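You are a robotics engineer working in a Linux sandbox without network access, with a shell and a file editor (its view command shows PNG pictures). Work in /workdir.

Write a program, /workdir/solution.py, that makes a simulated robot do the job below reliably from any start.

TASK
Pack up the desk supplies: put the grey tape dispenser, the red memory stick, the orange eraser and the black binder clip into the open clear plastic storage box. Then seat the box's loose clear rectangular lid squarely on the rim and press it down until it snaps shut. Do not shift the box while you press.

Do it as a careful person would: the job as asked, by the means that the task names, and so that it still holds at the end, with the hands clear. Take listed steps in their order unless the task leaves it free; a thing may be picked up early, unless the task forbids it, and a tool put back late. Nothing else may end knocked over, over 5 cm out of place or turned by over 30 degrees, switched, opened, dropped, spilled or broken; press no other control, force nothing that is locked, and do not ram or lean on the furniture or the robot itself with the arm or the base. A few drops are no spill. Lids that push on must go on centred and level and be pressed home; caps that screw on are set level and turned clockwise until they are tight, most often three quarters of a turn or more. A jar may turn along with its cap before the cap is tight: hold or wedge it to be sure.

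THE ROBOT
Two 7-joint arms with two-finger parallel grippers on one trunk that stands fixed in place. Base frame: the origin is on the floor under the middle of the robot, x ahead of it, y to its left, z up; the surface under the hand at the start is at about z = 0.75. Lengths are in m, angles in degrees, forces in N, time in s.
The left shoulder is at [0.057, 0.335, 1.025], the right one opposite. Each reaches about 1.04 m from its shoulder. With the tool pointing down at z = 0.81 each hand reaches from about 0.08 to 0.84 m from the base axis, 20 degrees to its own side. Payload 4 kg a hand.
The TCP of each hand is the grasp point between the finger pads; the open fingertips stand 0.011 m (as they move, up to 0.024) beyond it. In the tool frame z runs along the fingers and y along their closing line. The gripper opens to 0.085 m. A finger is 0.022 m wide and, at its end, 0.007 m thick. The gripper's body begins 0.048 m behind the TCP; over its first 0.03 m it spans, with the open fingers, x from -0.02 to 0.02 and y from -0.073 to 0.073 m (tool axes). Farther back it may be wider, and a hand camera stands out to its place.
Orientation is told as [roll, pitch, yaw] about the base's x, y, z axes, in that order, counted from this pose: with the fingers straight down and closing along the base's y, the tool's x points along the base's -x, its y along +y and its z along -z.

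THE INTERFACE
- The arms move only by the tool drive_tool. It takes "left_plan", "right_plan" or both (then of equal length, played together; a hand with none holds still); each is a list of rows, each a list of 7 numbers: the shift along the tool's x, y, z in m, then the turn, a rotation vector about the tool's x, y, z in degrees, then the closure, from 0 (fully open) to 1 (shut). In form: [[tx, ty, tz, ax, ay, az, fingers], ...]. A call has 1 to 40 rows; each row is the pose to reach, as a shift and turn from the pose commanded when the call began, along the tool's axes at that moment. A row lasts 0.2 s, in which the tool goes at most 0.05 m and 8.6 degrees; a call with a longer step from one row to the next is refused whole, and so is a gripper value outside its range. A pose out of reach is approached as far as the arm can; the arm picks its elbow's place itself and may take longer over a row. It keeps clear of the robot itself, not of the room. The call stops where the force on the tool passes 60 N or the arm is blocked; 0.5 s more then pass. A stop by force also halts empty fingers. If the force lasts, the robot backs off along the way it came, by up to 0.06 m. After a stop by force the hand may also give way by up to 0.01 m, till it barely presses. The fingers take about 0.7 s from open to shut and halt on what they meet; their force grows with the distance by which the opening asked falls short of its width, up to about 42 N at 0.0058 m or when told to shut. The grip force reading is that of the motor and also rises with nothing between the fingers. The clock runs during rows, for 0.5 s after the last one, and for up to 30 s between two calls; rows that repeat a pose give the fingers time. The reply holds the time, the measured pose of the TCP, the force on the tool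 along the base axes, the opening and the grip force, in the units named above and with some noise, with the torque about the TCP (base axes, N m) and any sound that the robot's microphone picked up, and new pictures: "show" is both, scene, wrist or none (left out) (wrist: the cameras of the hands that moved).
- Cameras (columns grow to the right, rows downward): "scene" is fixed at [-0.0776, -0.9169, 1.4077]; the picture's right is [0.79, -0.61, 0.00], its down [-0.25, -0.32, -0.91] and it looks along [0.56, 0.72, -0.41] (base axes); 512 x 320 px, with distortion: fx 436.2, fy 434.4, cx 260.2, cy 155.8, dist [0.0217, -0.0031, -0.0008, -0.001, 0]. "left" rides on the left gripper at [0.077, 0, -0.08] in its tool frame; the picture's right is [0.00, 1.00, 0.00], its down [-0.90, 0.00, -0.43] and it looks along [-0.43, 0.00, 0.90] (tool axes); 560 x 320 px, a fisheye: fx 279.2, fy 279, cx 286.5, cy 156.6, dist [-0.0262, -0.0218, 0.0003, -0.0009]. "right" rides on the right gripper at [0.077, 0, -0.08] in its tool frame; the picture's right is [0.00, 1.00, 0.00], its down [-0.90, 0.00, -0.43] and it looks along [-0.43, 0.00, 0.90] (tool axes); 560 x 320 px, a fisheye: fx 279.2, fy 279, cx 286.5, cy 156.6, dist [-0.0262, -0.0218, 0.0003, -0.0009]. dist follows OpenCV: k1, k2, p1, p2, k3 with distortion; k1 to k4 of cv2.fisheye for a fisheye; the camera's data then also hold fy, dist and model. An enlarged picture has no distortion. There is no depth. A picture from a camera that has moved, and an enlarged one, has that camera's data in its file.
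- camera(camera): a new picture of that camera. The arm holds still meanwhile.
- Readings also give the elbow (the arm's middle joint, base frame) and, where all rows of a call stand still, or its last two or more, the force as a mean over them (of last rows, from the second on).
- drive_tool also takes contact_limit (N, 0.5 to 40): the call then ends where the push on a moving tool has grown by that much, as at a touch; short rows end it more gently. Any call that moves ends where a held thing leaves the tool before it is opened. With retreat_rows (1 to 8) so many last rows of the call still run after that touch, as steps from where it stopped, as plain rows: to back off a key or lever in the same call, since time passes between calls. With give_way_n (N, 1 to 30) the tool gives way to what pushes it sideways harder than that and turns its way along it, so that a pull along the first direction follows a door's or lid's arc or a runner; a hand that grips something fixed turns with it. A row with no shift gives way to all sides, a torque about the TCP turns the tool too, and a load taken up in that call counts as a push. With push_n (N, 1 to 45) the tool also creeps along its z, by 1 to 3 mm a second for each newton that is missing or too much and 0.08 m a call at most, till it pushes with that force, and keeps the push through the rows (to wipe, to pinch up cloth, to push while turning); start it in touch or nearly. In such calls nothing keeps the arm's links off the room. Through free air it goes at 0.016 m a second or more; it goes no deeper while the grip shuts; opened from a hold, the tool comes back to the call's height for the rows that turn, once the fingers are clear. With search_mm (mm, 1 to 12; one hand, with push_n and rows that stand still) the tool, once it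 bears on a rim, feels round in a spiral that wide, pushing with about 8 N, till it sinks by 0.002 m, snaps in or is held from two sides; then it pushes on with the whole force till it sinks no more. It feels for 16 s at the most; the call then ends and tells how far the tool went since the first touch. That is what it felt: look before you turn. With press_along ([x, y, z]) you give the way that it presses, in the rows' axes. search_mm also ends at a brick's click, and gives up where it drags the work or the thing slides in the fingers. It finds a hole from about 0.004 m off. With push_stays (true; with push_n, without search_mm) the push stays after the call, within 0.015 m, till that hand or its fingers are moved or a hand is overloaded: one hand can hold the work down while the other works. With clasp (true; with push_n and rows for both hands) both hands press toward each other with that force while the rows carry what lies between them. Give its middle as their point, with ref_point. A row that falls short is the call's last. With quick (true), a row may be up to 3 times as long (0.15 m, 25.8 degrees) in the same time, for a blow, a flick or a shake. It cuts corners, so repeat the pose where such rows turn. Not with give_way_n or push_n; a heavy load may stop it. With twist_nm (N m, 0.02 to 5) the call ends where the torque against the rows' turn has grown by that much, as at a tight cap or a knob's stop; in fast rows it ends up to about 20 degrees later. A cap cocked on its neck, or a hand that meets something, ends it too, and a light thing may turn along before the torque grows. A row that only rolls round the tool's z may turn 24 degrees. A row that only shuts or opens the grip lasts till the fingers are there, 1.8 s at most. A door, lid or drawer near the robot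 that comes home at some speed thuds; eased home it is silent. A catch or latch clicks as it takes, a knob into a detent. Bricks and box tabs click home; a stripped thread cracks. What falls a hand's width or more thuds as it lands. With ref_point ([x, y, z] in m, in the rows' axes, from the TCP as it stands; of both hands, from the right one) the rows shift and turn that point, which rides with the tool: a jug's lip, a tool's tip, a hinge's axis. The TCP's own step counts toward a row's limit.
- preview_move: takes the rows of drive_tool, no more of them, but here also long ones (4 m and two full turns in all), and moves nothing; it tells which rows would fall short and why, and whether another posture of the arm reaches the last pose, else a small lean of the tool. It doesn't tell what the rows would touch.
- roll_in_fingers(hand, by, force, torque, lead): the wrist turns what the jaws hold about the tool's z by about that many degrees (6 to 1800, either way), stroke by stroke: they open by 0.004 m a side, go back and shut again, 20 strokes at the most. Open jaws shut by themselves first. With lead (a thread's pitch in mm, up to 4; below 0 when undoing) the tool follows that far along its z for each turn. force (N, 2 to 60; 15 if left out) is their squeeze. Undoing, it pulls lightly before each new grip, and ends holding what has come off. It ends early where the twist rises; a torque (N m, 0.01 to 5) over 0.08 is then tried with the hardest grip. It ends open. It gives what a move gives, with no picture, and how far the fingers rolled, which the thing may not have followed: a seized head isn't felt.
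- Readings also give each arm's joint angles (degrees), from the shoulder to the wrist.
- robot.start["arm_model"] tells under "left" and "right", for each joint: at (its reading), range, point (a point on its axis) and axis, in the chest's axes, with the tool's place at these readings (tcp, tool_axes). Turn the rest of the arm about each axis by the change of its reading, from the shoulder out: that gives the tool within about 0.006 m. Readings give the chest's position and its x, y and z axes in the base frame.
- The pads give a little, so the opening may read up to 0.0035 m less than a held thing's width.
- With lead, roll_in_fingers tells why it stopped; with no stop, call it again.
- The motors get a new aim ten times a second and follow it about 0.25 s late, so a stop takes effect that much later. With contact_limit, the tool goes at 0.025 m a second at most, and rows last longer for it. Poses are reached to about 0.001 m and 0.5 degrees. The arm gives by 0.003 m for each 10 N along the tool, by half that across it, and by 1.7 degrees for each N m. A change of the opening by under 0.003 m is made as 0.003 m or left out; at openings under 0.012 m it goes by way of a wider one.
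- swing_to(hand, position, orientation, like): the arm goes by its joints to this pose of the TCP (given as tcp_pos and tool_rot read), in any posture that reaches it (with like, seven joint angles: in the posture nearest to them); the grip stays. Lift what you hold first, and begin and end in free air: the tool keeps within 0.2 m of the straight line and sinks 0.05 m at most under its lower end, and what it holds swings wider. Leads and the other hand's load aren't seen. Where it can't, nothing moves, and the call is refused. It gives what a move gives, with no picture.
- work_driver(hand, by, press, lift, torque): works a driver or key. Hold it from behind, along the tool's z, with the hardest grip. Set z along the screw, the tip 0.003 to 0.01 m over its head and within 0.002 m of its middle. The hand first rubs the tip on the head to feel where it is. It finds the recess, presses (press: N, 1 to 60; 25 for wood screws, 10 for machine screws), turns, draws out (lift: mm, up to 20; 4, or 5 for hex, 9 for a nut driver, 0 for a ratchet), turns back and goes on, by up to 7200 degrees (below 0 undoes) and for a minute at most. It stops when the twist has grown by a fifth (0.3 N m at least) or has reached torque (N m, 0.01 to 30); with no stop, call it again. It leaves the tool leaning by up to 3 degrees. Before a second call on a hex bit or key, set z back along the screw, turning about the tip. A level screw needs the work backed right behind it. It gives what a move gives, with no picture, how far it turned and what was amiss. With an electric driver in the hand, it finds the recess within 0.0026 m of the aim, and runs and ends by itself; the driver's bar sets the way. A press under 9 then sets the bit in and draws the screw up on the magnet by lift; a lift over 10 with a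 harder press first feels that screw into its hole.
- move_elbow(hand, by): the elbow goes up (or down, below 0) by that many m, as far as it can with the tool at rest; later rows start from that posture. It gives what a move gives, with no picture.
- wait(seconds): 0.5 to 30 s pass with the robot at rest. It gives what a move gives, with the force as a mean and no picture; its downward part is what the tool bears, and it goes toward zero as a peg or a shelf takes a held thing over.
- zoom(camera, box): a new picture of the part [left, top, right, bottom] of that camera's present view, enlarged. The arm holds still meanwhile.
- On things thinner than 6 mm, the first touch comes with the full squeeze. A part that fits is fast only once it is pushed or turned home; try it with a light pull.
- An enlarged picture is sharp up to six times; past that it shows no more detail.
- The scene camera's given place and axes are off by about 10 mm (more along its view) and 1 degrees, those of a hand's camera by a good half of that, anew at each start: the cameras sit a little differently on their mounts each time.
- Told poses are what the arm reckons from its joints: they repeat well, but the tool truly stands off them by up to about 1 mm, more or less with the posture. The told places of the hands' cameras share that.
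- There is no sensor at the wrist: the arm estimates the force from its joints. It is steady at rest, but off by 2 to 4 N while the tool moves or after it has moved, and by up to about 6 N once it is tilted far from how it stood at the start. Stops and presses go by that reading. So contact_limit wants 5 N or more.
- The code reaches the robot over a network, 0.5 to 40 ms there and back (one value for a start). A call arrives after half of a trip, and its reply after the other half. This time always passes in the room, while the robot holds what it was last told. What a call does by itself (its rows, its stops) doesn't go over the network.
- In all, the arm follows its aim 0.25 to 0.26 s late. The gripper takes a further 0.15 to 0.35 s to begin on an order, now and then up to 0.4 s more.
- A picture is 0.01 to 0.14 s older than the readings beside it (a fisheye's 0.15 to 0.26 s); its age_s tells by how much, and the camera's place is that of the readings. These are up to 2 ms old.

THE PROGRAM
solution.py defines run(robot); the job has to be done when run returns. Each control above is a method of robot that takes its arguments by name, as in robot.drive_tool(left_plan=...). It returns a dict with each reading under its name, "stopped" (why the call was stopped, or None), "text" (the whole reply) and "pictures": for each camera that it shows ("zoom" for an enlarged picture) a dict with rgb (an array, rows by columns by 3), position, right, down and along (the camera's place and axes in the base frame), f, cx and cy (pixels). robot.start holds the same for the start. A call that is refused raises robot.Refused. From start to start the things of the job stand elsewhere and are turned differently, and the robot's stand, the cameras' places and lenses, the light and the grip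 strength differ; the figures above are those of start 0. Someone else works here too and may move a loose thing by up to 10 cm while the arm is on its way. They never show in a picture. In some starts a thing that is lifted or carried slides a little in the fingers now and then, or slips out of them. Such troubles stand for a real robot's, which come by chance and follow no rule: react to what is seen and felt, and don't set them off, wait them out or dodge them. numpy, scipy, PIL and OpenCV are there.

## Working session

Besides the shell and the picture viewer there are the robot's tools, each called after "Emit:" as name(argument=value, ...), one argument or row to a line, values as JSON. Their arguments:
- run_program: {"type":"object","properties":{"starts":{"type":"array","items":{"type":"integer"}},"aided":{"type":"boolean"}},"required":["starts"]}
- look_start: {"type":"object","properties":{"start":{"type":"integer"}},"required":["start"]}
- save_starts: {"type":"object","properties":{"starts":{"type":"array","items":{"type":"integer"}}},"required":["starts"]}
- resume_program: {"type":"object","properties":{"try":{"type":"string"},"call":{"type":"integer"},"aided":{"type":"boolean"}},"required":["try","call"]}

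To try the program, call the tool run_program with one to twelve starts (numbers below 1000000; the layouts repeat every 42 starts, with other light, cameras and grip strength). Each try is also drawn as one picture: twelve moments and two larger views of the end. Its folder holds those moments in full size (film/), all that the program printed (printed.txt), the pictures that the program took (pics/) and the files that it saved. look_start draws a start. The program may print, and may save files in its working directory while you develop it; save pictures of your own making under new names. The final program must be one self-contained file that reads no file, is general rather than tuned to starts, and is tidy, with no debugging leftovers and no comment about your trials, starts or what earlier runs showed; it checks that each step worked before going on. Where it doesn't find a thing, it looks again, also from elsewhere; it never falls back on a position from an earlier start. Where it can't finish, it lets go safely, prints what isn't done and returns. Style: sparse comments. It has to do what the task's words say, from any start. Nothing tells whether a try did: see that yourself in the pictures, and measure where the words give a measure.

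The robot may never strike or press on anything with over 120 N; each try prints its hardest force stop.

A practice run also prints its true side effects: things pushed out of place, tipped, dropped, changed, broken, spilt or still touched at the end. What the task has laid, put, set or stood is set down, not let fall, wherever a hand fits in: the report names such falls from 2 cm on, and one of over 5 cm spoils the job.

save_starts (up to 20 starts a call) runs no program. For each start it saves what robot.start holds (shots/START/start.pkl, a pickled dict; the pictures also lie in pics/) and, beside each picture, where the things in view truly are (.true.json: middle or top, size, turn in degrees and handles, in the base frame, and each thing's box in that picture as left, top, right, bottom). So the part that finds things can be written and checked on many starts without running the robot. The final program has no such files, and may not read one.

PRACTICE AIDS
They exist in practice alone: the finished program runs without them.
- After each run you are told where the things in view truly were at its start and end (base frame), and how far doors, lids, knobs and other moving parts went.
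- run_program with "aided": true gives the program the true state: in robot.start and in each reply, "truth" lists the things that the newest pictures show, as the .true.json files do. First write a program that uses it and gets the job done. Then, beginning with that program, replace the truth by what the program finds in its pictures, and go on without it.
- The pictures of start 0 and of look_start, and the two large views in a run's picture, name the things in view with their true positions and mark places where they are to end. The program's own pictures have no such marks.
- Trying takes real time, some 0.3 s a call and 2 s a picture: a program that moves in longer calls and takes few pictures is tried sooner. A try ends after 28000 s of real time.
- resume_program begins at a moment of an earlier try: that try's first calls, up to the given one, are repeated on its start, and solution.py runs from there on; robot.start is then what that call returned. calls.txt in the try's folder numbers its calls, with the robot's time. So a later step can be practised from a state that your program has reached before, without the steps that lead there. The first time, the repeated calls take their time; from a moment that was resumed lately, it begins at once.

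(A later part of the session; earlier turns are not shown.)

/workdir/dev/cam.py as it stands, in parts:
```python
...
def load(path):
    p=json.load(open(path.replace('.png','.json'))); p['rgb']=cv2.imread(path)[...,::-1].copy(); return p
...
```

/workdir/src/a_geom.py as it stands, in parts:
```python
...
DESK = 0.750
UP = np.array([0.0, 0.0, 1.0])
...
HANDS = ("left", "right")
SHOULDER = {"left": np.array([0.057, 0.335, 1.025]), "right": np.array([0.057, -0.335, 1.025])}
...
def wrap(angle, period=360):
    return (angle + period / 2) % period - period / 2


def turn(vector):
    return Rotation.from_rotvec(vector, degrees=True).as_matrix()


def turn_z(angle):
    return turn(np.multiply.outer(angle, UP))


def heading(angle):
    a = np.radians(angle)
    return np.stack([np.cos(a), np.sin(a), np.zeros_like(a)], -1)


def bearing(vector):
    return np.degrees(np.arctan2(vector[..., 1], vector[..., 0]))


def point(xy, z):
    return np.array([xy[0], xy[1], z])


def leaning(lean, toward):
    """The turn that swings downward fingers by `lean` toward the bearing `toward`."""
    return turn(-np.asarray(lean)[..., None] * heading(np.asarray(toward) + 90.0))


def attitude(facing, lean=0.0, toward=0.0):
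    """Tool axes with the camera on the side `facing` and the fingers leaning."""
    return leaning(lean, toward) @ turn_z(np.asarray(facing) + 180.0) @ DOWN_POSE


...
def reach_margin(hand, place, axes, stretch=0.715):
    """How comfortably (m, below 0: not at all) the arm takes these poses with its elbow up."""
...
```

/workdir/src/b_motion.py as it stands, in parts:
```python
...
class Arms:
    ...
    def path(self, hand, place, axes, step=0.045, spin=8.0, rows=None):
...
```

View /workdir/viz/a.png

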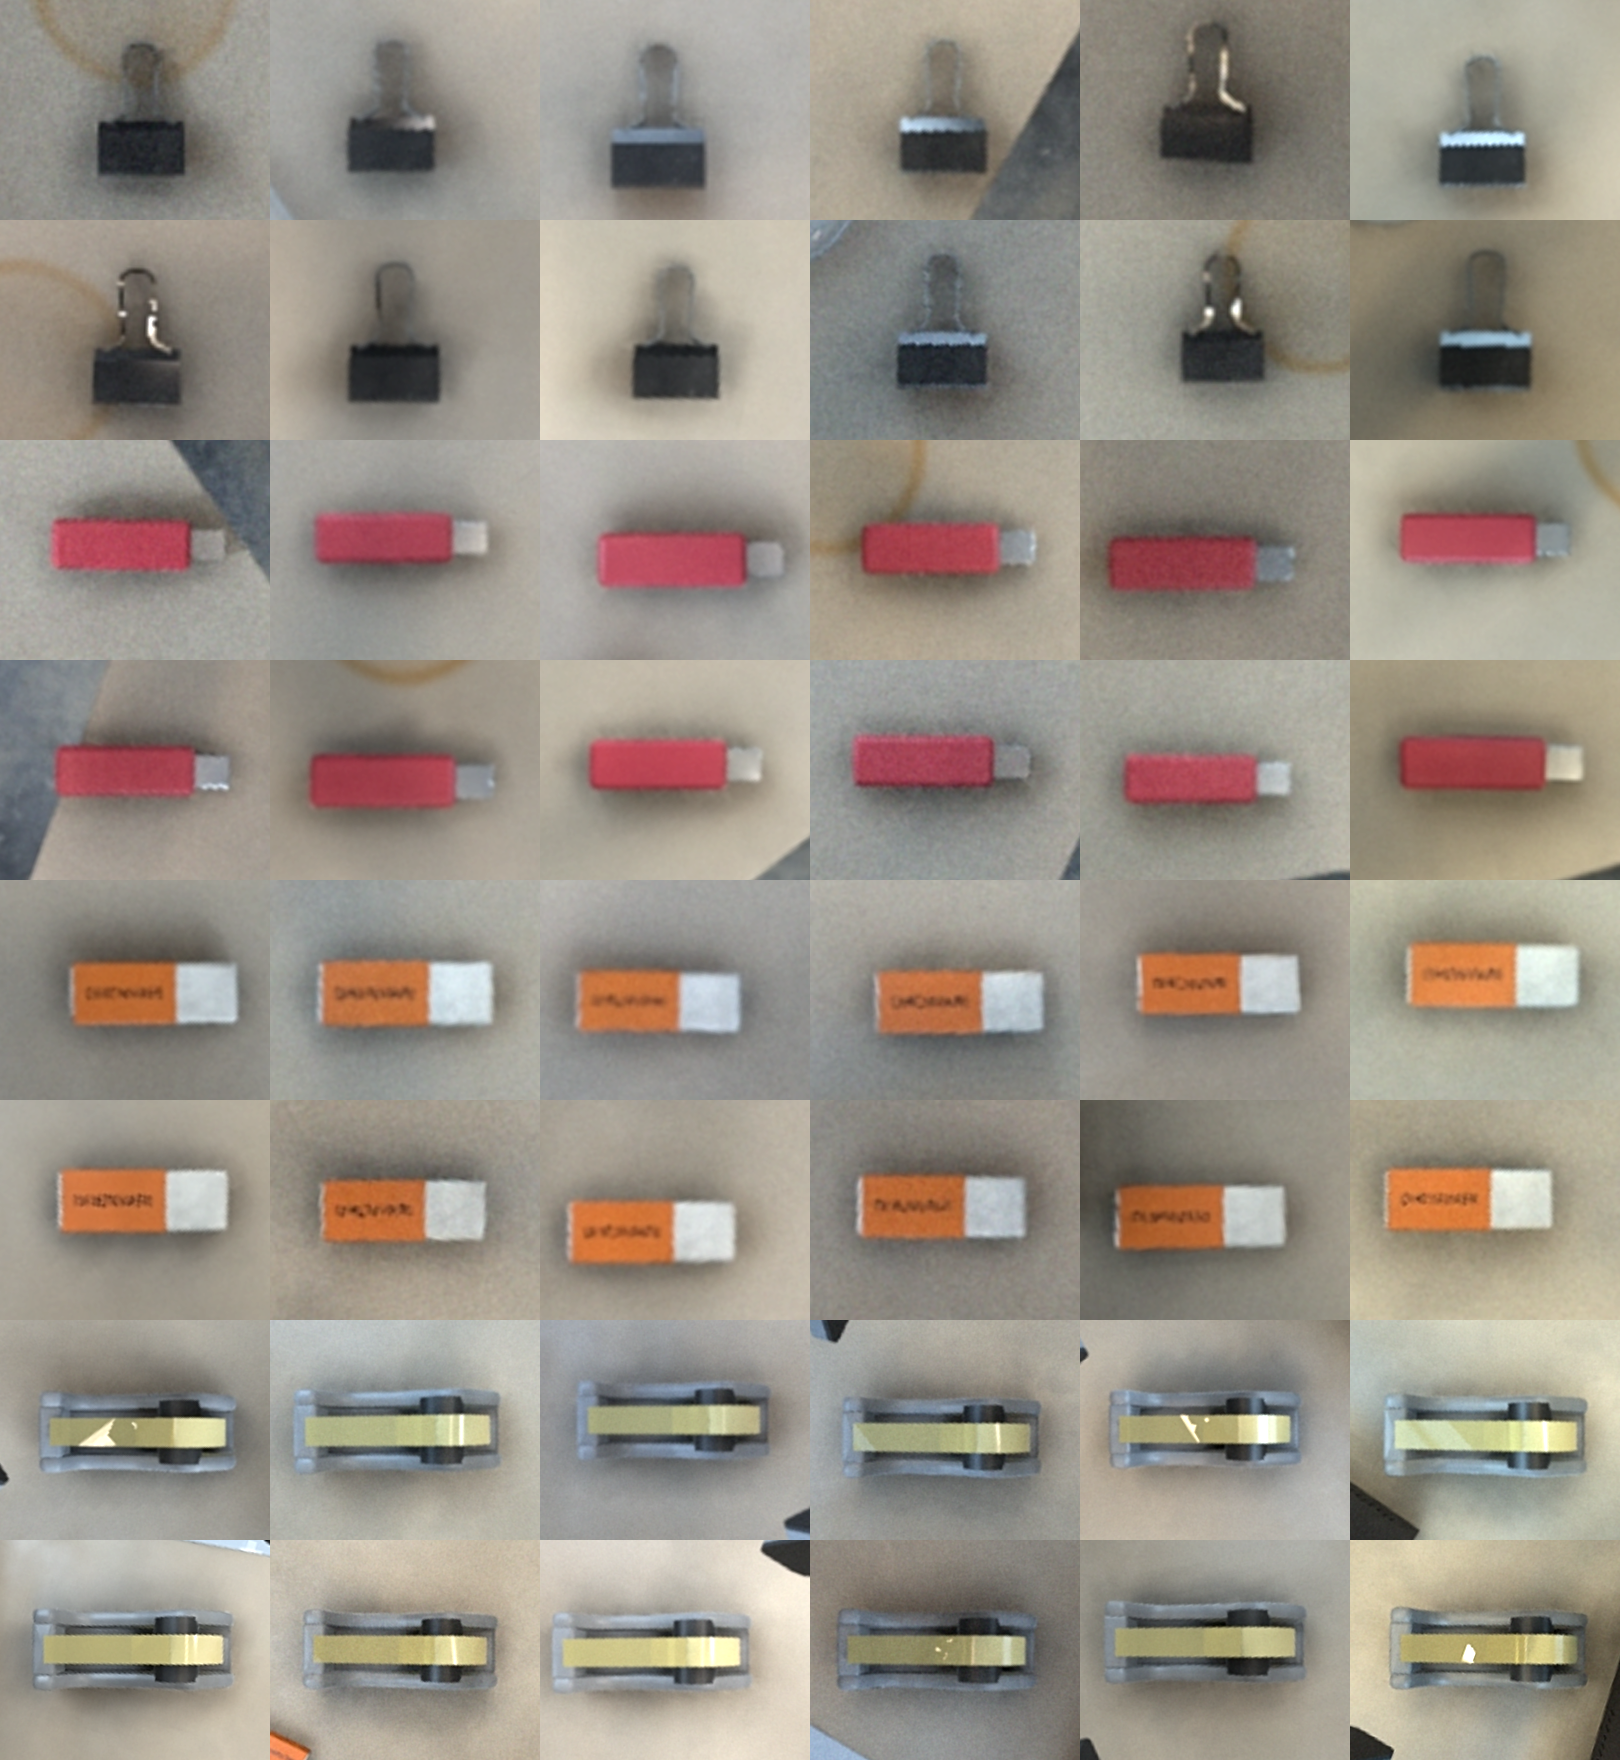

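```bash
cd /workdir && cat > src/c_things.py <<'EOF'

# ---------------------------------------------------------------- things and the hand's shape

class Thing:
    """A rounded block standing on a level surface; `yaw` is the bearing of its length."""

    def __init__(self, name, size, corner=0.0, xy=(0.0, 0.0), yaw=0.0, foot=DESK):
        self.name, self.size, self.corner = name, np.array(size), corner
        self.xy, self.yaw, self.foot = np.array(xy[:2], float), float(yaw), foot

    def at(self, xy, yaw, foot=None):
        return Thing(self.name, self.size, self.corner, xy, yaw, self.foot if foot is None else foot)

    @property
    def top(self):
        return self.foot + self.size[2]

    @property
    def centre(self):
        return point(self.xy, self.foot + self.size[2] / 2)

    def outside(self, points):
        """Signed distance from the footprint."""
        c, s = np.cos(np.radians(self.yaw)).item(), np.sin(np.radians(self.yaw)).item()
        x, y = points[..., 0] - float(self.xy[0]), points[..., 1] - float(self.xy[1])
        u = abs(c * x + s * y) - float(self.size[0] / 2 - self.corner)
        v = abs(c * y - s * x) - float(self.size[1] / 2 - self.corner)
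        return np.sqrt(np.maximum(u, 0) ** 2 + np.maximum(v, 0) ** 2) + np.minimum(np.maximum(u, v), 0) - self.corner

    def gap(self, points):
        return np.maximum(self.outside(points), points[..., 2] - float(self.top))

    def outline(self, spacing):
        """Points round the footprint, from its middle and unturned, with their outward normals."""
        half = self.size[:2] / 2 - self.corner
        points, normals = [], []
        for side in range(4):
            normal, along = heading(90.0 * side), heading(90.0 * side + 90)
            out, run = half[side % 2], half[1 - side % 2]
            for t in np.linspace(-run, run, int(2 * run / spacing) + 2):
                points.append((out + self.corner) * normal + t * along)
                normals.append(normal)
            for angle in np.linspace(0, 90, int(1.57 * self.corner / spacing) + 2)[1:-1]:
                normals.append(heading(90.0 * side + angle))
                points.append(out * normal + run * along + self.corner * normals[-1])
        return np.array(points), np.array(normals)

    def shell(self, spacing=0.02):
        ring = self.outline(spacing)[0]
        return np.vstack([ring - UP * self.size[2] / 2, ring + UP * self.size[2] / 2])


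BOX = Thing("storage box", (0.228, 0.154, 0.102), 0.022)
LID = Thing("lid", (0.236, 0.162, 0.010), 0.026)
TAPE = Thing("tape dispenser", (0.150, 0.058, 0.072), 0.004)
STICK = Thing("memory stick", (0.065, 0.019, 0.011))
ERASER = Thing("eraser", (0.062, 0.022, 0.012))
CLIP = Thing("binder clip", (0.053, 0.032, 0.017))
BOX_WALL, BOX_TAPER, BOX_FLOOR = 0.003, 0.005, DESK + 0.002
FULL_OPENING, PAD_HALF_WIDTH = 0.085, 0.011


def finger_angle(width):
    return np.arccos((width / 2 - 0.0057) / 0.0575) - 0.8716


def fingertip(width):
    """How far the fingertips stand beyond the TCP."""
    angle = finger_angle(width)
    return 0.037 * np.sin(angle) + 0.044 * np.cos(angle) - 0.033


def hand_parts(width):
    """The gripper's fingers, links and camera as convex point sets in the tool frame."""
    angle, tip, pad = finger_angle(width), fingertip(width), width / 2
    knee = (pad + 0.0255, tip - 0.051)
    crank = (0.0306 + 0.0315 * np.cos(angle) + 0.0038 * np.sin(angle),
             0.0315 * np.sin(angle) - 0.0038 * np.cos(angle) - 0.0835)
    chains = [[(0.011, pad, tip - 0.037), (0.011, pad, tip), (0.011, pad + 0.007, tip), (0.009, pad + 0.0135, tip - 0.009),
               (0.011, pad + 0.0135, tip - 0.037)],
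              [(0.0195, pad + 0.006, tip - 0.039), (0.015, knee[0] + 0.005, knee[1] + 0.005), (0.015, knee[0] + 0.0065, knee[1]),
               (0.015, crank[0] + 0.0065, crank[1]), (0.015, crank[0] + 0.004, crank[1] - 0.006), (0.02, 0.03, -0.092),
               (0.02, 0.015, -0.075), (0.0195, pad, tip - 0.045)]]
    parts = []
    for chain in np.array(chains[0]), np.array(chains[1]):
        edge = np.vstack([np.linspace(a, b, int(np.linalg.norm(b - a) / 0.011) + 1, endpoint=False)
                          for a, b in zip(chain, np.roll(chain, -1, 0))])
        parts += [np.vstack([edge * (1, side, 1), edge * (-1, side, 1)]) for side in (1, -1)]
    for xs, ys, zs in (((-0.02, 0.02), (-0.03, 0, 0.03), (-0.049, -0.06, -0.072)),
                       ((0.064, 0.081, 0.098), (-0.014, 0.014), (-0.084, -0.1, -0.116)),
                       ((-0.054, -0.04), (-0.015, 0.015), (-0.085, -0.103, -0.121)),
                       ((0.045, 0.079), (-0.046, 0, 0.046), (-0.137, -0.168))):
        parts.append(np.array([(x, y, z) for x in xs for y in ys for z in zs]))
    rings = ((0.03, -0.083), (0.0375, -0.095), (0.0375, -0.11), (0.0375, -0.125), (0.046, -0.14), (0.046, -0.17))
    parts.append(np.vstack([radius * heading(np.arange(0.0, 360, 30)) + UP * z for radius, z in rings]))
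    return parts


def hand_points(width):
    return np.vstack(hand_parts(width))

EOF
cat > src/e_plan.py <<'EOF'

# ---------------------------------------------------------------- planning a pick and a put

TRAVEL_FLOOR = BOX.top + 0.025
GRIP_SPOT = {TAPE.name: (0.0, 0.0), STICK.name: (-0.020, 0.008), ERASER.name: (-0.017, 0.017), CLIP.name: (-0.017, -0.016)}
ROOMY = 0.012


def maximise(rate, low, high, draws=6000, rounds=7):
    """Random search with shrinking steps; returns the best parameter row."""
    random = np.random.default_rng(0)
    low, high = np.array(low, float), np.array(high, float)
    rows = random.uniform(low, high, (draws, len(low)))
    scores = rate(rows, 0.2)
    for stage in range(rounds):
        keep = np.argsort(-scores)[:max(8, 96 >> stage)]
        rows, scores = rows[keep], scores[keep]
        fresh = rows[random.integers(len(rows), size=800)]
        fresh += (high - low) * 0.12 * 0.7 ** stage * random.normal(size=fresh.shape) * (random.random(fresh.shape) < 0.5)
        fresh = np.clip(fresh, low, high)
        rows, scores = np.vstack([rows, fresh]), np.append(scores, rate(fresh, 0.6))
    return rows[scores.argmax()]


def posed(points, place, axes):
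    return (points.astype(np.float32) @ np.swapaxes(axes, -1, -2).astype(np.float32)) + place[:, None].astype(np.float32)


def way_out(axes, blend, rise):
    """The shift that backs the hand out by `rise` in height, between upright and along the fingers."""
    slope = axes[:, :, 2] / axes[:, 2:, 2]
    return (UP + blend[:, None] * (slope - UP)) * rise[:, None]


def room_in_box(box, points):
    depth = float(box.top) - points[..., 2]
    return np.maximum(-box.outside(points) - BOX_WALL - depth * (BOX_TAPER / float(box.size[2])), -depth)


class Transfer:
    """Rates ways to take an item with one hand and to set it down in the box or on the desk."""

    def __init__(self, hand, item, endwise, obstacles):
        self.hand, self.item, self.obstacles = hand, item, obstacles
        self.heavy = item.name == TAPE.name
        self.endwise = endwise
        self.width = item.size[0 if endwise else 1]
        self.opening = min(self.width + 0.022, FULL_OPENING)
        self.release = min(self.width + 0.010, FULL_OPENING)
        first, last = (0.0, 0.0) if endwise else GRIP_SPOT[item.name]
        pitch, tilt = (30, 20) if self.heavy else (42, 28)
        self.pick_range = [0, -pitch, -8, first, 0], [1, pitch, 8, last, 1]
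        self.put_range = [-1, -1, -180, -tilt, -tilt, 0], [1, 1, 180, tilt, tilt, 1]

    def pick_poses(self, rows):
        flip, pitch, roll, spot, blend = rows.T
        item, tip = self.item, fingertip(self.width)
        facing = item.yaw + 90 * self.endwise + 180 * (flip > 0.5)
        level = attitude(facing, pitch, facing)
        axes = leaning(roll, facing + 90) @ level
        target = item.centre + spot[:, None] * heading(item.yaw)
        place = target - axes[:, :, 2] * (tip - (0.012 if self.heavy else 0.008))
        place[:, :2] += (np.sign(-pitch) * np.minimum(abs(pitch), 30) / 30 * -0.003)[:, None] * heading(facing)[:, :2]
        lowest = tip * axes[:, 2, 2] - PAD_HALF_WIDTH * abs(axes[:, 2, 0]) - (self.opening / 2 + 0.005) * abs(axes[:, 2, 1])
        place[:, 2] = item.foot + (0.014 if self.heavy else 0.0015) - lowest
        to_tool = np.swapaxes(level, 1, 2)
        hold = np.einsum("nij,nj->ni", to_tool, item.centre - place), to_tool @ turn_z(item.yaw)
        return place, axes, way_out(axes, blend, np.full(len(rows), TRAVEL_FLOOR - item.foot)), hold

    def put_poses(self, rows, hold, area, floor):
        u, v, yaw, tilt_x, tilt_y, blend = rows.T
        offset, held_axes = hold
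        item_axes = turn(np.stack([tilt_x, tilt_y, 0 * yaw], -1)) @ turn_z(area.yaw + yaw)
        axes = item_axes @ np.swapaxes(held_axes, 1, 2)
        centre = area.centre + np.stack([u * area.size[0], v * area.size[1], 0 * u], -1) / 2 @ turn_z(area.yaw).T
        to_centre = (axes @ offset[..., None])[..., 0]
        item_low = abs(item_axes[:, 2]) @ self.item.size / 2
        finger_low = (to_centre[:, 2] - fingertip(self.width) * axes[:, 2, 2] + PAD_HALF_WIDTH * abs(axes[:, 2, 0])
                      + (self.release / 2 + 0.007) * abs(axes[:, 2, 1]))
        centre[:, 2] = floor + np.maximum(item_low, finger_low)
        return centre - to_centre, axes, way_out(axes, blend, np.full(len(rows), TRAVEL_FLOOR - floor)), centre, item_axes

    def reach(self, place, axes, back):
        return np.minimum(reach_margin(self.hand, place, axes, 0.728), reach_margin(self.hand, place + back, axes, 0.728))

    def pick_room(self, place, axes, back):
        points = posed(hand_points(self.opening), place, axes)
        room = points[..., 2].min(1) - self.item.foot + ROOMY
        if self.heavy:
            roll = Thing("", (0.135, 0.022, self.item.size[2]), 0, self.item.xy, self.item.yaw, self.item.foot)
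            room = np.minimum(room, roll.gap(points).min(1) + 0.004)
        near = [thing for thing in self.obstacles if thing.outside(self.item.centre) < 0.2]
        for share in (0.0, 0.3, 0.6):
            moved = points + (share * back[:, None]).astype(np.float32)
            for thing in near:
                room = np.minimum(room, thing.gap(moved).min(1))
        return room

    def put_room(self, place, axes, back, centre, item_axes, box, neighbours):
        points = np.concatenate([posed(hand_points(self.release), place, axes), posed(self.item.shell(), centre, item_axes)], 1)
        room = np.full(len(place), 1.0)
        for thing in neighbours:
            room = np.minimum(room, thing.gap(points).min(1) + (0.004 if thing.top < BOX.top else 0))
        for share in (0.0, 0.25, 0.5, 0.75) if box else ():
            room = np.minimum(room, room_in_box(box, points + (share * back[:, None]).astype(np.float32)).min(1))
        return room

EOF
echo
```

```text
(no output)
```

```bash
cd /workdir && cat > src/e_plan.py <<'EOF'

# ---------------------------------------------------------------- planning a pick and a put

TRAVEL_FLOOR = BOX.top + 0.025
GRIP_SPOT = {TAPE.name: (0.0, 0.0), STICK.name: (-0.020, 0.008), ERASER.name: (-0.017, 0.017), CLIP.name: (-0.017, -0.016)}
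ROOMY = 0.012
STRETCH = 0.730


def maximise(rate, low, high, draws=8000, rounds=8):
    """Random search with shrinking steps; returns the best row of parameters."""
    random = np.random.default_rng(0)
    low, high = np.array(low, float), np.array(high, float)
    rows = random.uniform(low, high, (draws, len(low)))
    scores = rate(rows)
    for stage in range(rounds):
        keep = np.argsort(-scores)[:max(8, 96 >> stage)]
        rows, scores = rows[keep], scores[keep]
        fresh = rows[random.integers(len(rows), size=500)]
        fresh += (high - low) * 0.12 * 0.72 ** stage * random.normal(size=fresh.shape) * (random.random(fresh.shape) < 0.5)
        fresh = np.clip(fresh, low, high)
        rows, scores = np.vstack([rows, fresh]), np.append(scores, rate(fresh))
    return rows[scores.argmax()]


def posed(points, place, axes):
    return points.astype(np.float32) @ np.swapaxes(axes, 1, 2).astype(np.float32) + place[:, None].astype(np.float32)


def way_out(axes, blend, rise):
    """The shift that backs the hand out by `rise` in height, between upright and along the fingers."""
    return (UP + blend[:, None] * (axes[:, :, 2] / np.minimum(axes[:, 2:, 2], -0.3) - UP)) * rise


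def room_in_box(box, points):
    depth = float(box.top) - points[..., 2]
    return np.maximum(-box.outside(points) - BOX_WALL - depth * (BOX_TAPER / float(box.size[2])), -depth)


class Goal:
    """Where an item may be set down: inside `area` (with walls, if it is the box), clear of `neighbours`."""

    def __init__(self, area, neighbours, cost):
        self.area, self.neighbours, self.cost = area, neighbours, cost
        self.walled = area.name == BOX.name
        self.floor = BOX_FLOOR if self.walled else DESK


class Transfer:
    """One way for one hand to grip an item, and the search for its best poses."""

    PICK, PUT = slice(0, 5), slice(5, 11)

    def __init__(self, hand, item, endwise, obstacles):
        self.hand, self.item, self.endwise = hand, item, endwise
        self.obstacles = [thing for thing in obstacles if thing.outside(item.centre) < 0.2]
        self.heavy = item.name == TAPE.name
        self.width = item.size[0 if endwise else 1]
        self.opening = min(self.width + 0.020, FULL_OPENING)
        self.release = min(self.width + 0.009, FULL_OPENING)
        first, last = (0.0, 0.0) if endwise else GRIP_SPOT[item.name]
        pitch, tilt = (32, 20) if self.heavy else (42, 28)
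        self.low = [0, -pitch, -8, first, 0, -0.45, -0.45, -180, -tilt, -tilt, 0]
        self.high = [1, pitch, 8, last, 1, 0.45, 0.45, 180, tilt, tilt, 1]

    def pick_poses(self, rows):
        """Tool poses at the item, the ways out, and how the item will sit in the tool frame."""
        flip, pitch, roll, spot, blend = rows.T
        item, tip = self.item, fingertip(self.width)
        facing = item.yaw + 90 * self.endwise + 180 * (flip > 0.5)
        level = attitude(facing, pitch, facing)
        axes = leaning(roll, facing + 90) @ level
        place = item.centre + spot[:, None] * heading(item.yaw) - axes[:, :, 2] * (tip - (0.014 if self.heavy else 0.004))
        place -= (0.009 * np.sin(np.radians(pitch)))[:, None] * -heading(facing)
        lowest = tip * axes[:, 2, 2] - PAD_HALF_WIDTH * abs(axes[:, 2, 0]) - (self.opening / 2 + 0.005) * abs(axes[:, 2, 1])
        place[:, 2] = item.foot + (0.014 if self.heavy else 0.0015) - lowest
        offset = np.einsum("nji,nj->ni", level, item.centre - place) * (1, 0, 1)
        return place, axes, way_out(axes, blend, TRAVEL_FLOOR - item.foot), (offset, np.swapaxes(level, 1, 2) @ turn_z(item.yaw))

    def put_poses(self, rows, hold, goal):
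        """Tool poses with the item just down, the ways out, and the item's middle and axes there."""
        u, v, yaw, tilt_x, tilt_y, blend = rows.T
        area, (offset, held_axes) = goal.area, hold
        item_axes = turn(np.stack([tilt_x, tilt_y, 0 * yaw], -1)) @ turn_z(area.yaw + yaw)
        axes = item_axes @ np.swapaxes(held_axes, 1, 2)
        centre = area.centre + np.stack([u, v, 0 * u], -1) * area.size @ turn_z(area.yaw).T
        to_centre = (axes @ offset[..., None])[..., 0]
        finger_low = (to_centre[:, 2] - fingertip(self.width) * axes[:, 2, 2] + PAD_HALF_WIDTH * abs(axes[:, 2, 0])
                      + (self.release / 2 + 0.007) * abs(axes[:, 2, 1]))
        centre[:, 2] = goal.floor + np.maximum(abs(item_axes[:, 2]) @ self.item.size / 2, finger_low)
        return centre - to_centre, axes, way_out(axes, blend, TRAVEL_FLOOR - goal.floor), centre, item_axes

    def reach(self, place, axes, back):
        return np.minimum(reach_margin(self.hand, place, axes, STRETCH), reach_margin(self.hand, place + back, axes, STRETCH))

    def pick_room(self, place, axes, back):
        item, points = self.item, posed(hand_points(self.opening), place, axes)
        room = points[..., 2].min(1) - item.foot + ROOMY
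        if self.heavy:
            roll = Thing("roll", (0.135, 0.022, item.size[2]), 0.0, item.xy, item.yaw, item.foot)
            room = np.minimum(room, roll.gap(points).min(1) + 0.004)
        for share in (0.0, 0.3, 0.6):
            moved = points + (share * back[:, None]).astype(np.float32)
            for thing in self.obstacles:
                room = np.minimum(room, thing.gap(moved).min(1))
        return room

    def put_room(self, place, axes, back, shell, goal):
        points = np.concatenate([posed(hand_points(self.release), place, axes), shell], 1)
        room = np.full(len(place), 1.0)
        for thing in goal.neighbours:
            room = np.minimum(room, thing.gap(points).min(1) + (0.005 if thing.size[2] < 0.03 else 0.0))
        for share in (0.0, 0.25, 0.5, 0.75) if goal.walled else ():
            room = np.minimum(room, room_in_box(goal.area, points + (share * back[:, None]).astype(np.float32)).min(1))
        return room

    def rate(self, rows, goal, hold=None):
        """Scores and least margins; with `hold` the item is in the hand already and only the put counts."""
        margins, cost = np.full((4, len(rows)), ROOMY), np.zeros(len(rows))
        pick = None
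        if hold is None:
            *pick, hold = self.pick_poses(rows[:, self.PICK])
            margins[0] = self.reach(*pick) + 0.002
            cost += 0.00004 * abs(rows[:, 1]) + 0.0007 * abs(rows[:, 2]) + 0.002 * self.endwise
            cost += 0.06 * abs(rows[:, 3] - np.mean(GRIP_SPOT[self.item.name]))
        *put, centre, item_axes = self.put_poses(rows[:, self.PUT], hold, goal)
        shell = posed(self.item.shell(), centre, item_axes)
        margins[1] = self.reach(*put) + 0.002
        if goal.walled:
            margins[2] = room_in_box(goal.area, shell).min(1)
        hopeful = margins.min(0) > -0.01
        margins[2:, ~hopeful] -= 0.1
        margins[2, hopeful] = self.put_room(*(part[hopeful] for part in put), shell[hopeful], goal)
        if pick:
            margins[3, hopeful] = self.pick_room(*(part[hopeful] for part in pick))
        cost += (0.6 if self.heavy else 0.3) * (centre[:, 2] - goal.floor - self.item.size[2] / 2) + goal.cost(shell)
        margins = np.minimum(margins, ROOMY)
        least = margins.min(0)
        return least + 3 * np.minimum(least - 0.004, 0) + 0.2 * margins.sum(0) - cost, least

    def solve(self, goal, hold=None):
        self.row = maximise(lambda rows: self.rate(rows, goal, hold)[0], self.low, self.high)[None]
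        self.score, self.margin = (float(value[0]) for value in self.rate(self.row, goal, hold))
        if hold is None:
            *pick, hold = self.pick_poses(self.row[:, self.PICK])
            self.pick = [part[0] for part in pick]
        self.hold = hold
        *self.put, centre, item_axes = (part[0] for part in self.put_poses(self.row[:, self.PUT], hold, goal))
        self.outcome = self.item.at(centre, bearing(item_axes[:, 0]), goal.floor)
        return self


def best_transfer(item, goal, obstacles, hands=HANDS):
    grips = (False, True) if item.name in (STICK.name, ERASER.name) else (False,)
    options = [Transfer(hand, item, endwise, obstacles) for hand in hands for endwise in grips
               if np.linalg.norm(item.centre - SHOULDER[hand]) < 1.0]
    return max((option.solve(goal) for option in options), key=lambda option: option.score, default=None)

EOF
cat > dev/layouts.py <<'EOF'
import json,glob,re
def layouts():
    out={}
    for s in range(30):
        T={}
        for f in glob.glob(f'/workdir/shots/{s}/pics/*.true.json'):
            for t in json.load(open(f))['things']: T[t['name']]=t
        out[s]=T
    return out
EOF
cat > dev/t_plan.py <<'EOF'
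import sys,time; sys.path.insert(0,'/workdir/dev')
exec(''.join(open('/workdir/src/'+f).read() for f in ('a_geom.py','b_motion.py','c_things.py','e_plan.py')))
from layouts import layouts
L=layouts()
orderB=len(sys.argv)>2
for s in eval(sys.argv[1]):
    T=L[s]; t0=time.time()
    mk=lambda k:k.at(T[k.name]['centre'],T[k.name]['yaw']+(90 if k is CLIP else 0))
    box=mk(BOX); items={k.name:mk(k) for k in (TAPE,STICK,ERASER,CLIP)}
    dx=0.05 if s in (1,2,4,7,9,10,15) else 0
    rack=Thing('rack',(0.25,0.33,0.28),0,(0.943+dx,-0.414),4)
    near=box.xy-SHOULDER['right'][:2]; end=heading(box.yaw)*-np.sign(near@heading(box.yaw)[:2])
    obst=lambda n:[box,rack]+[v for k,v in items.items() if k!=n]
    tp=best_transfer(items[TAPE.name],Goal(box,[rack],lambda sh:-0.1*((sh.mean(1)-box.centre)@end)),obst(TAPE.name))
    res=tp.outcome; packed=[]; txt=f'{s:2d} tape {tp.hand[0]} {tp.margin*1e3:4.1f} p{tp.row[0,1]:3.0f} tilt{np.hypot(*tp.row[0,8:10]):3.0f} yaw{wrap(tp.row[0,7],180):4.0f} u{(res.centre-box.centre)@end*1e3:3.0f} |'
    if orderB: packed=[Thing('b',(0.15,0.058,0.05),0,res.xy,res.yaw,res.foot),Thing('r',(0.135,0.022,0.072),0,res.xy,res.yaw,res.foot)]; del items[TAPE.name]
    for k in (STICK,ERASER,CLIP):
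        goal=Goal(box,[rack]+packed,lambda sh:0.6*np.clip(0.007-res.outside(sh).min(1),0,None))
        t=best_transfer(items[k.name],goal,obst(k.name)); rel=''
        ov=lambda t:res.outside(t.outcome.shell()@turn_z(t.outcome.yaw).T+t.outcome.centre).min()
        if t.score<0.008:
            it=k.at((0.52,-0.05),30); t2=best_transfer(it,goal,[],('right',)); rel=f'R({t.score*1e3:.0f})'; t=t2
        txt+=f' {k.name[:3]} {rel}{t.hand[0]}{"E" if t.endwise else ""} s{t.score*1e3:3.0f} m{t.margin*1e3:3.0f} t{np.hypot(*t.row[0,8:10]):2.0f} r{abs(t.row[0,2]):1.0f} o{ov(t)*1e3:3.0f} |'
        packed.append(t.outcome); del items[k.name]
    print(txt,f'{time.time()-t0:.0f}s',flush=True)
EOF
export OMP_NUM_THREADS=1; (python3 dev/t_plan.py "range(0,15)" > /tmp/p1 & python3 dev/t_plan.py "range(15,30)" > /tmp/p2; wait); cat /tmp/p1 /tmp/p2
```

```text
 0 tape r  4.7 p  6 tilt  6 yaw   0 u 25 | mem r s 19 m 12 t20 r0 o  8 | era r s 13 m 11 t32 r0 o  6 | bin R(2)r s  5 m  4 t25 r0 o  3 | 2s
 1 tape r  6.0 p  4 tilt  0 yaw   0 u 23 | mem lE s 14 m 12 t24 r1 o  8 | era r s 17 m 12 t26 r2 o  9 | bin r s  9 m 11 t31 r0 o -3 | 2s
 2 tape r  5.0 p 17 tilt  7 yaw -24 u 18 | mem R(7)r s 16 m 12 t37 r2 o  9 | era rE s 13 m 12 t32 r0 o  8 | bin R(1)r s  5 m  9 t25 r1 o -9 | 2s
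 3 tape r  4.0 p -1 tilt 15 yaw   0 u 26 | mem rE s 12 m 12 t27 r6 o 13 | era r s 19 m 12 t24 r0 o  9 | bin R(6)r s  3 m 12 t 1 r0 o-22 | 2s
 4 tape r  7.0 p 13 tilt  3 yaw -29 u 21 | mem r s 18 m 12 t27 r0 o 15 | era r s 17 m 12 t25 r0 o  6 | bin r s 12 m 10 t24 r0 o  6 | 2s
 5 tape r  7.7 p  6 tilt  3 yaw  31 u 22 | mem l s 20 m 12 t18 r0 o  8 | era lE s 15 m 12 t22 r0 o  7 | bin l s 10 m 11 t25 r2 o  2 | 2s
 6 tape r  4.8 p -8 tilt  6 yaw   0 u 20 | mem l s 18 m 12 t26 r0 o  9 | era rE s 12 m 12 t20 r5 o  6 | bin R(3)r s  5 m  7 t30 r0 o -1 | 2s
 7 tape r  6.0 p  6 tilt  0 yaw   0 u 24 | mem l s 18 m 12 t27 r0 o  8 | era rE s 15 m 12 t13 r2 o  5 | bin R(8)r s  6 m  4 t26 r0 o  5 | 2s
 8 tape r  4.7 p -4 tilt 19 yaw   4 u 19 | mem r s 16 m 12 t22 r0 o  4 | era R(7)rE s  8 m  9 t28 r4 o  8 | bin R(-1)r s -1 m  8 t32 r0 o-15 | 2s
 9 tape r  6.3 p 17 tilt 10 yaw -24 u 21 | mem r s 19 m 12 t22 r0 o  9 | era rE s 13 m 12 t27 r2 o  9 | bin R(1)r s  8 m  7 t33 r0 o  1 | 2s
10 tape r  5.7 p 17 tilt  1 yaw   0 u 16 | mem r s 16 m 12 t29 r0 o  6 | era R(-31)rE s 14 m 12 t26 r0 o  7 | bin R(0)r s  5 m 10 t28 r0 o -7 | 2s
11 tape r  6.1 p 11 tilt  1 yaw   0 u 19 | mem r s 16 m 12 t27 r3 o  8 | era rE s 16 m 12 t16 r0 o  7 | bin R(3)r s  3 m 12 t14 r0 o-21 | 2s
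12 tape r  6.3 p  3 tilt  4 yaw   0 u 26 | mem l s 19 m 12 t20 r0 o  9 | era rE s 17 m 12 t17 r0 o  8 | bin l s 10 m  9 t24 r0 o  0 | 2s
13 tape r  4.1 p -2 tilt 13 yaw   0 u 27 | mem lE s 13 m 12 t25 r3 o  8 | era r s 19 m 12 t23 r1 o 11 | bin r s  8 m  7 t24 r0 o  4 | 2s
14 tape r  7.5 p 12 tilt  4 yaw -29 u 21 | mem r s 19 m 12 t14 r0 o  9 | era r s 16 m 11 t32 r1 o  9 | bin r s 10 m 10 t25 r0 o  1 | 2s
15 tape r  5.8 p 10 tilt 13 yaw  -3 u 20 | mem r s 18 m 12 t25 r0 o  8 | era rE s 11 m 11 t29 r3 o  8 | bin R(-43)r s -0 m  5 t38 r0 o -7 | 1s
16 tape r  6.0 p -3 tilt  2 yaw   0 u 24 | mem lE s 17 m 12 t 6 r0 o  7 | era r s 15 m 12 t35 r0 o 10 | bin R(7)r s  5 m  5 t29 r1 o  1 | 2s
17 tape r  7.7 p -1 tilt  0 yaw -30 u 20 | mem l s 21 m 12 t11 r0 o  9 | era lE s 16 m 11 t 9 r0 o  8 | bin l s 10 m 12 t11 r0 o-10 | 2s
18 tape r  6.4 p -5 tilt  2 yaw   0 u 25 | mem l s 19 m 12 t27 r0 o 10 | era rE s 17 m 12 t 8 r0 o  5 | bin r s 10 m  9 t25 r1 o  2 | 2s
19 tape r  4.2 p  7 tilt 17 yaw   2 u 24 | mem r s 19 m 12 t24 r0 o 10 | era l s 14 m 12 t36 r0 o  5 | bin R(7)r s  6 m  6 t31 r0 o  2 | 2s
20 tape r  7.4 p 14 tilt  5 yaw -29 u 22 | mem l s 19 m 12 t19 r0 o 11 | era r s 17 m 12 t31 r1 o  8 | bin r s 12 m  9 t36 r0 o  9 | 2s
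21 tape r  7.8 p  5 tilt  2 yaw -30 u 18 | mem r s 20 m 12 t13 r0 o  9 | era r s 15 m 12 t22 r2 o  8 | bin l s 12 m  9 t37 r0 o 13 | 2s
22 tape r  6.0 p 10 tilt  0 yaw   0 u 25 | mem r s 19 m 12 t23 r0 o  9 | era rE s 11 m 12 t23 r5 o  5 | bin r s  9 m 12 t36 r0 o -1 | 2s
23 tape r  7.4 p  7 tilt  3 yaw  29 u 15 | mem l s 20 m 12 t13 r0 o  8 | era rE s 14 m 12 t31 r0 o  7 | bin l s 12 m  9 t16 r0 o  3 | 2s
24 tape r  5.9 p 17 tilt  1 yaw   1 u 15 | mem r s 15 m 12 t33 r0 o  7 | era rE s 15 m 11 t11 r1 o  6 | bin R(3)r s  6 m  6 t31 r2 o  4 | 2s
25 tape r  6.6 p 19 tilt  8 yaw  29 u 14 | mem l s 16 m 12 t29 r4 o  8 | era r s 16 m 12 t28 r1 o  9 | bin r s 10 m  9 t31 r1 o  4 | 2s
26 tape r  4.2 p  6 tilt 11 yaw  -1 u 25 | mem l s 16 m 11 t26 r2 o  8 | era rE s 14 m 12 t29 r1 o 13 | bin R(4)r s  5 m 10 t27 r3 o -5 | 2s
27 tape r  4.1 p -1 tilt 20 yaw  -1 u 26 | mem r s 17 m 12 t26 r1 o 10 | era R(5)rE s  5 m 12 t25 r0 o-13 | bin R(-1)r s -2 m  6 t33 r0 o-15 | 2s
28 tape r  7.8 p  1 tilt  0 yaw -30 u 18 | mem r s 20 m 12 t12 r0 o  8 | era r s 14 m 12 t35 r2 o  8 | bin r s 10 m 10 t23 r0 o -1 | 2s
29 tape r  6.0 p 11 tilt  0 yaw   0 u 21 | mem r s 18 m 12 t23 r2 o  9 | era rE s 15 m 12 t10 r0 o  4 | bin R(6)r s  3 m 12 t14 r0 o-21 | 2s
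```

```bash
cd /workdir && export OMP_NUM_THREADS=1; sed 's/for k in (STICK,ERASER,CLIP)/for k in (CLIP,ERASER,STICK)/' dev/t_plan.py > dev/t_plan2.py; (python3 dev/t_plan2.py "range(0,30,2)" > /tmp/p1 & python3 dev/t_plan.py "range(0,30,2)" B > /tmp/p2; wait); cut -d'|' -f2-4 /tmp/p1; echo B; cut -d'|' -f2-4 /tmp/p2
```

```text
 bin l s  9 m  8 t25 r0 o  1 | era rE s 14 m 12 t 9 r0 o -0 | mem rE s 15 m 12 t16 r2 o 10 
 bin r s  9 m 12 t28 r1 o -4 | era r s 14 m 12 t35 r1 o  3 | mem R(7)rE s 11 m 11 t34 r0 o  7 
 bin r s 19 m 12 t23 r0 o 10 | era rE s 14 m 12 t30 r0 o  7 | mem r s 13 m  9 t37 r0 o 16 
 bin l s 11 m 12 t32 r0 o -1 | era rE s 14 m 12 t30 r2 o  9 | mem r s 14 m  9 t35 r0 o  9 
 bin R(5)r s  4 m  8 t33 r1 o -4 | era R(8)rE s  4 m 12 t23 r2 o -8 | mem R(-0)r s  1 m  9 t28 r0 o-15 
 bin R(0)r s  7 m 12 t28 r3 o -7 | era R(-31)rE s 16 m 12 t17 r0 o  7 | mem rE s 14 m 12 t23 r3 o  6 
 bin l s 14 m 12 t29 r2 o  5 | era rE s 17 m 12 t16 r0 o  8 | mem lE s 14 m 12 t32 r2 o  5 
 bin r s 20 m 12 t 7 r0 o  8 | era rE s 15 m 12 t24 r0 o  8 | mem l s 14 m  9 t33 r1 o 11 
 bin r s 16 m 12 t32 r1 o  6 | era rE s 18 m 12 t 6 r1 o  7 | mem lE s 12 m 12 t25 r2 o  5 
 bin l s 13 m 12 t31 r0 o  2 | era rE s 17 m 12 t 5 r0 o  4 | mem rE s 16 m 12 t28 r0 o  8 
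 bin l s 19 m 12 t18 r0 o  8 | era rE s 15 m 12 t26 r0 o  8 | mem l s 16 m 10 t25 r0 o  9 
 bin r s 11 m 12 t29 r0 o -1 | era rE s 11 m 12 t18 r6 o  5 | mem rE s 16 m 12 t16 r1 o  7 
 bin l s  8 m 12 t35 r1 o -5 | era rE s 14 m 12 t26 r0 o  7 | mem r s 11 m 10 t36 r1 o  6 
 bin l s 13 m 11 t32 r2 o  5 | era rE s 15 m 12 t16 r3 o  9 | mem lE s 10 m 12 t18 r0 o -3 
 bin r s 20 m 12 t 3 r0 o  5 | era r s 15 m 10 t33 r0 o  9 | mem l s 17 m 12 t21 r1 o  8 
B
 mem R(8)rE s  7 m  4 t14 r0 o 13 | era R(7)rE s  8 m  4 t11 r0 o  8 | bin R(-12)r s-10 m  0 t18 r0 o  1 
 mem R(-6)r s  8 m  5 t34 r0 o  8 | era R(3)r s  5 m  4 t35 r1 o  4 | bin R(-10)r s -5 m  2 t30 r5 o 17 
 mem r s 12 m  9 t21 r4 o 10 | era r s  9 m  5 t26 r0 o  5 | bin R(4)r s -1 m  2 t24 r2 o 13 
 mem R(7)rE s  8 m  4 t 9 r1 o  9 | era R(4)rE s  4 m  4 t23 r4 o 13 | bin R(2)r s  5 m  4 t32 r6 o  9 
 mem R(-9)rE s  5 m  4 t18 r0 o  9 | era R(6)rE s  5 m  4 t15 r2 o 10 | bin R(5)r s  2 m  4 t26 r4 o  7 
 mem R(-2)rE s -1 m  2 t16 r1 o 12 | era R(-34)rE s -1 m  2 t19 r1 o  9 | bin R(-37)r s -4 m  2 t29 r2 o  5 
 mem R(1)rE s  3 m  3 t13 r1 o 14 | era R(1)rE s  4 m  3 t14 r1 o 13 | bin R(-11)r s  4 m  3 t25 r0 o 10 
 mem r s 13 m  7 t 5 r2 o  7 | era R(8)r s  8 m  7 t33 r2 o  7 | bin r s 10 m  5 t20 r0 o  7 
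 mem lE s 10 m  8 t14 r2 o 11 | era R(7)rE s  9 m  6 t11 r2 o 10 | bin R(2)r s -2 m  2 t27 r2 o  7 
 mem R(3)rE s  4 m  5 t20 r7 o 13 | era r s 10 m  6 t27 r0 o  8 | bin R(0)r s -6 m  1 t37 r5 o  9 
 mem l s 12 m  7 t21 r2 o  7 | era r s 10 m  6 t23 r0 o  9 | bin R(6)r s  8 m  4 t26 r0 o  6 
 mem R(1)r s -2 m  4 t34 r8 o  9 | era R(-2)rE s -4 m  2 t20 r0 o  8 | bin R(-11)r s -5 m  2 t27 r5 o  8 
 mem R(5)rE s -2 m  2 t22 r1 o  8 | era R(-1)rE s  1 m  3 t12 r1 o  7 | bin R(-29)r s-14 m  1 t32 r7 o  3 
 mem lE s 12 m  9 t20 r1 o 14 | era rE s  8 m  6 t14 r2 o 13 | bin R(-6)r s  7 m  5 t22 r5 o  9 
 mem r s 11 m  6 t27 r1 o  8 | era r s  8 m  5 t25 r0 o 13 | bin R(8)r s  9 m  5 t18 r0 o  6 
```

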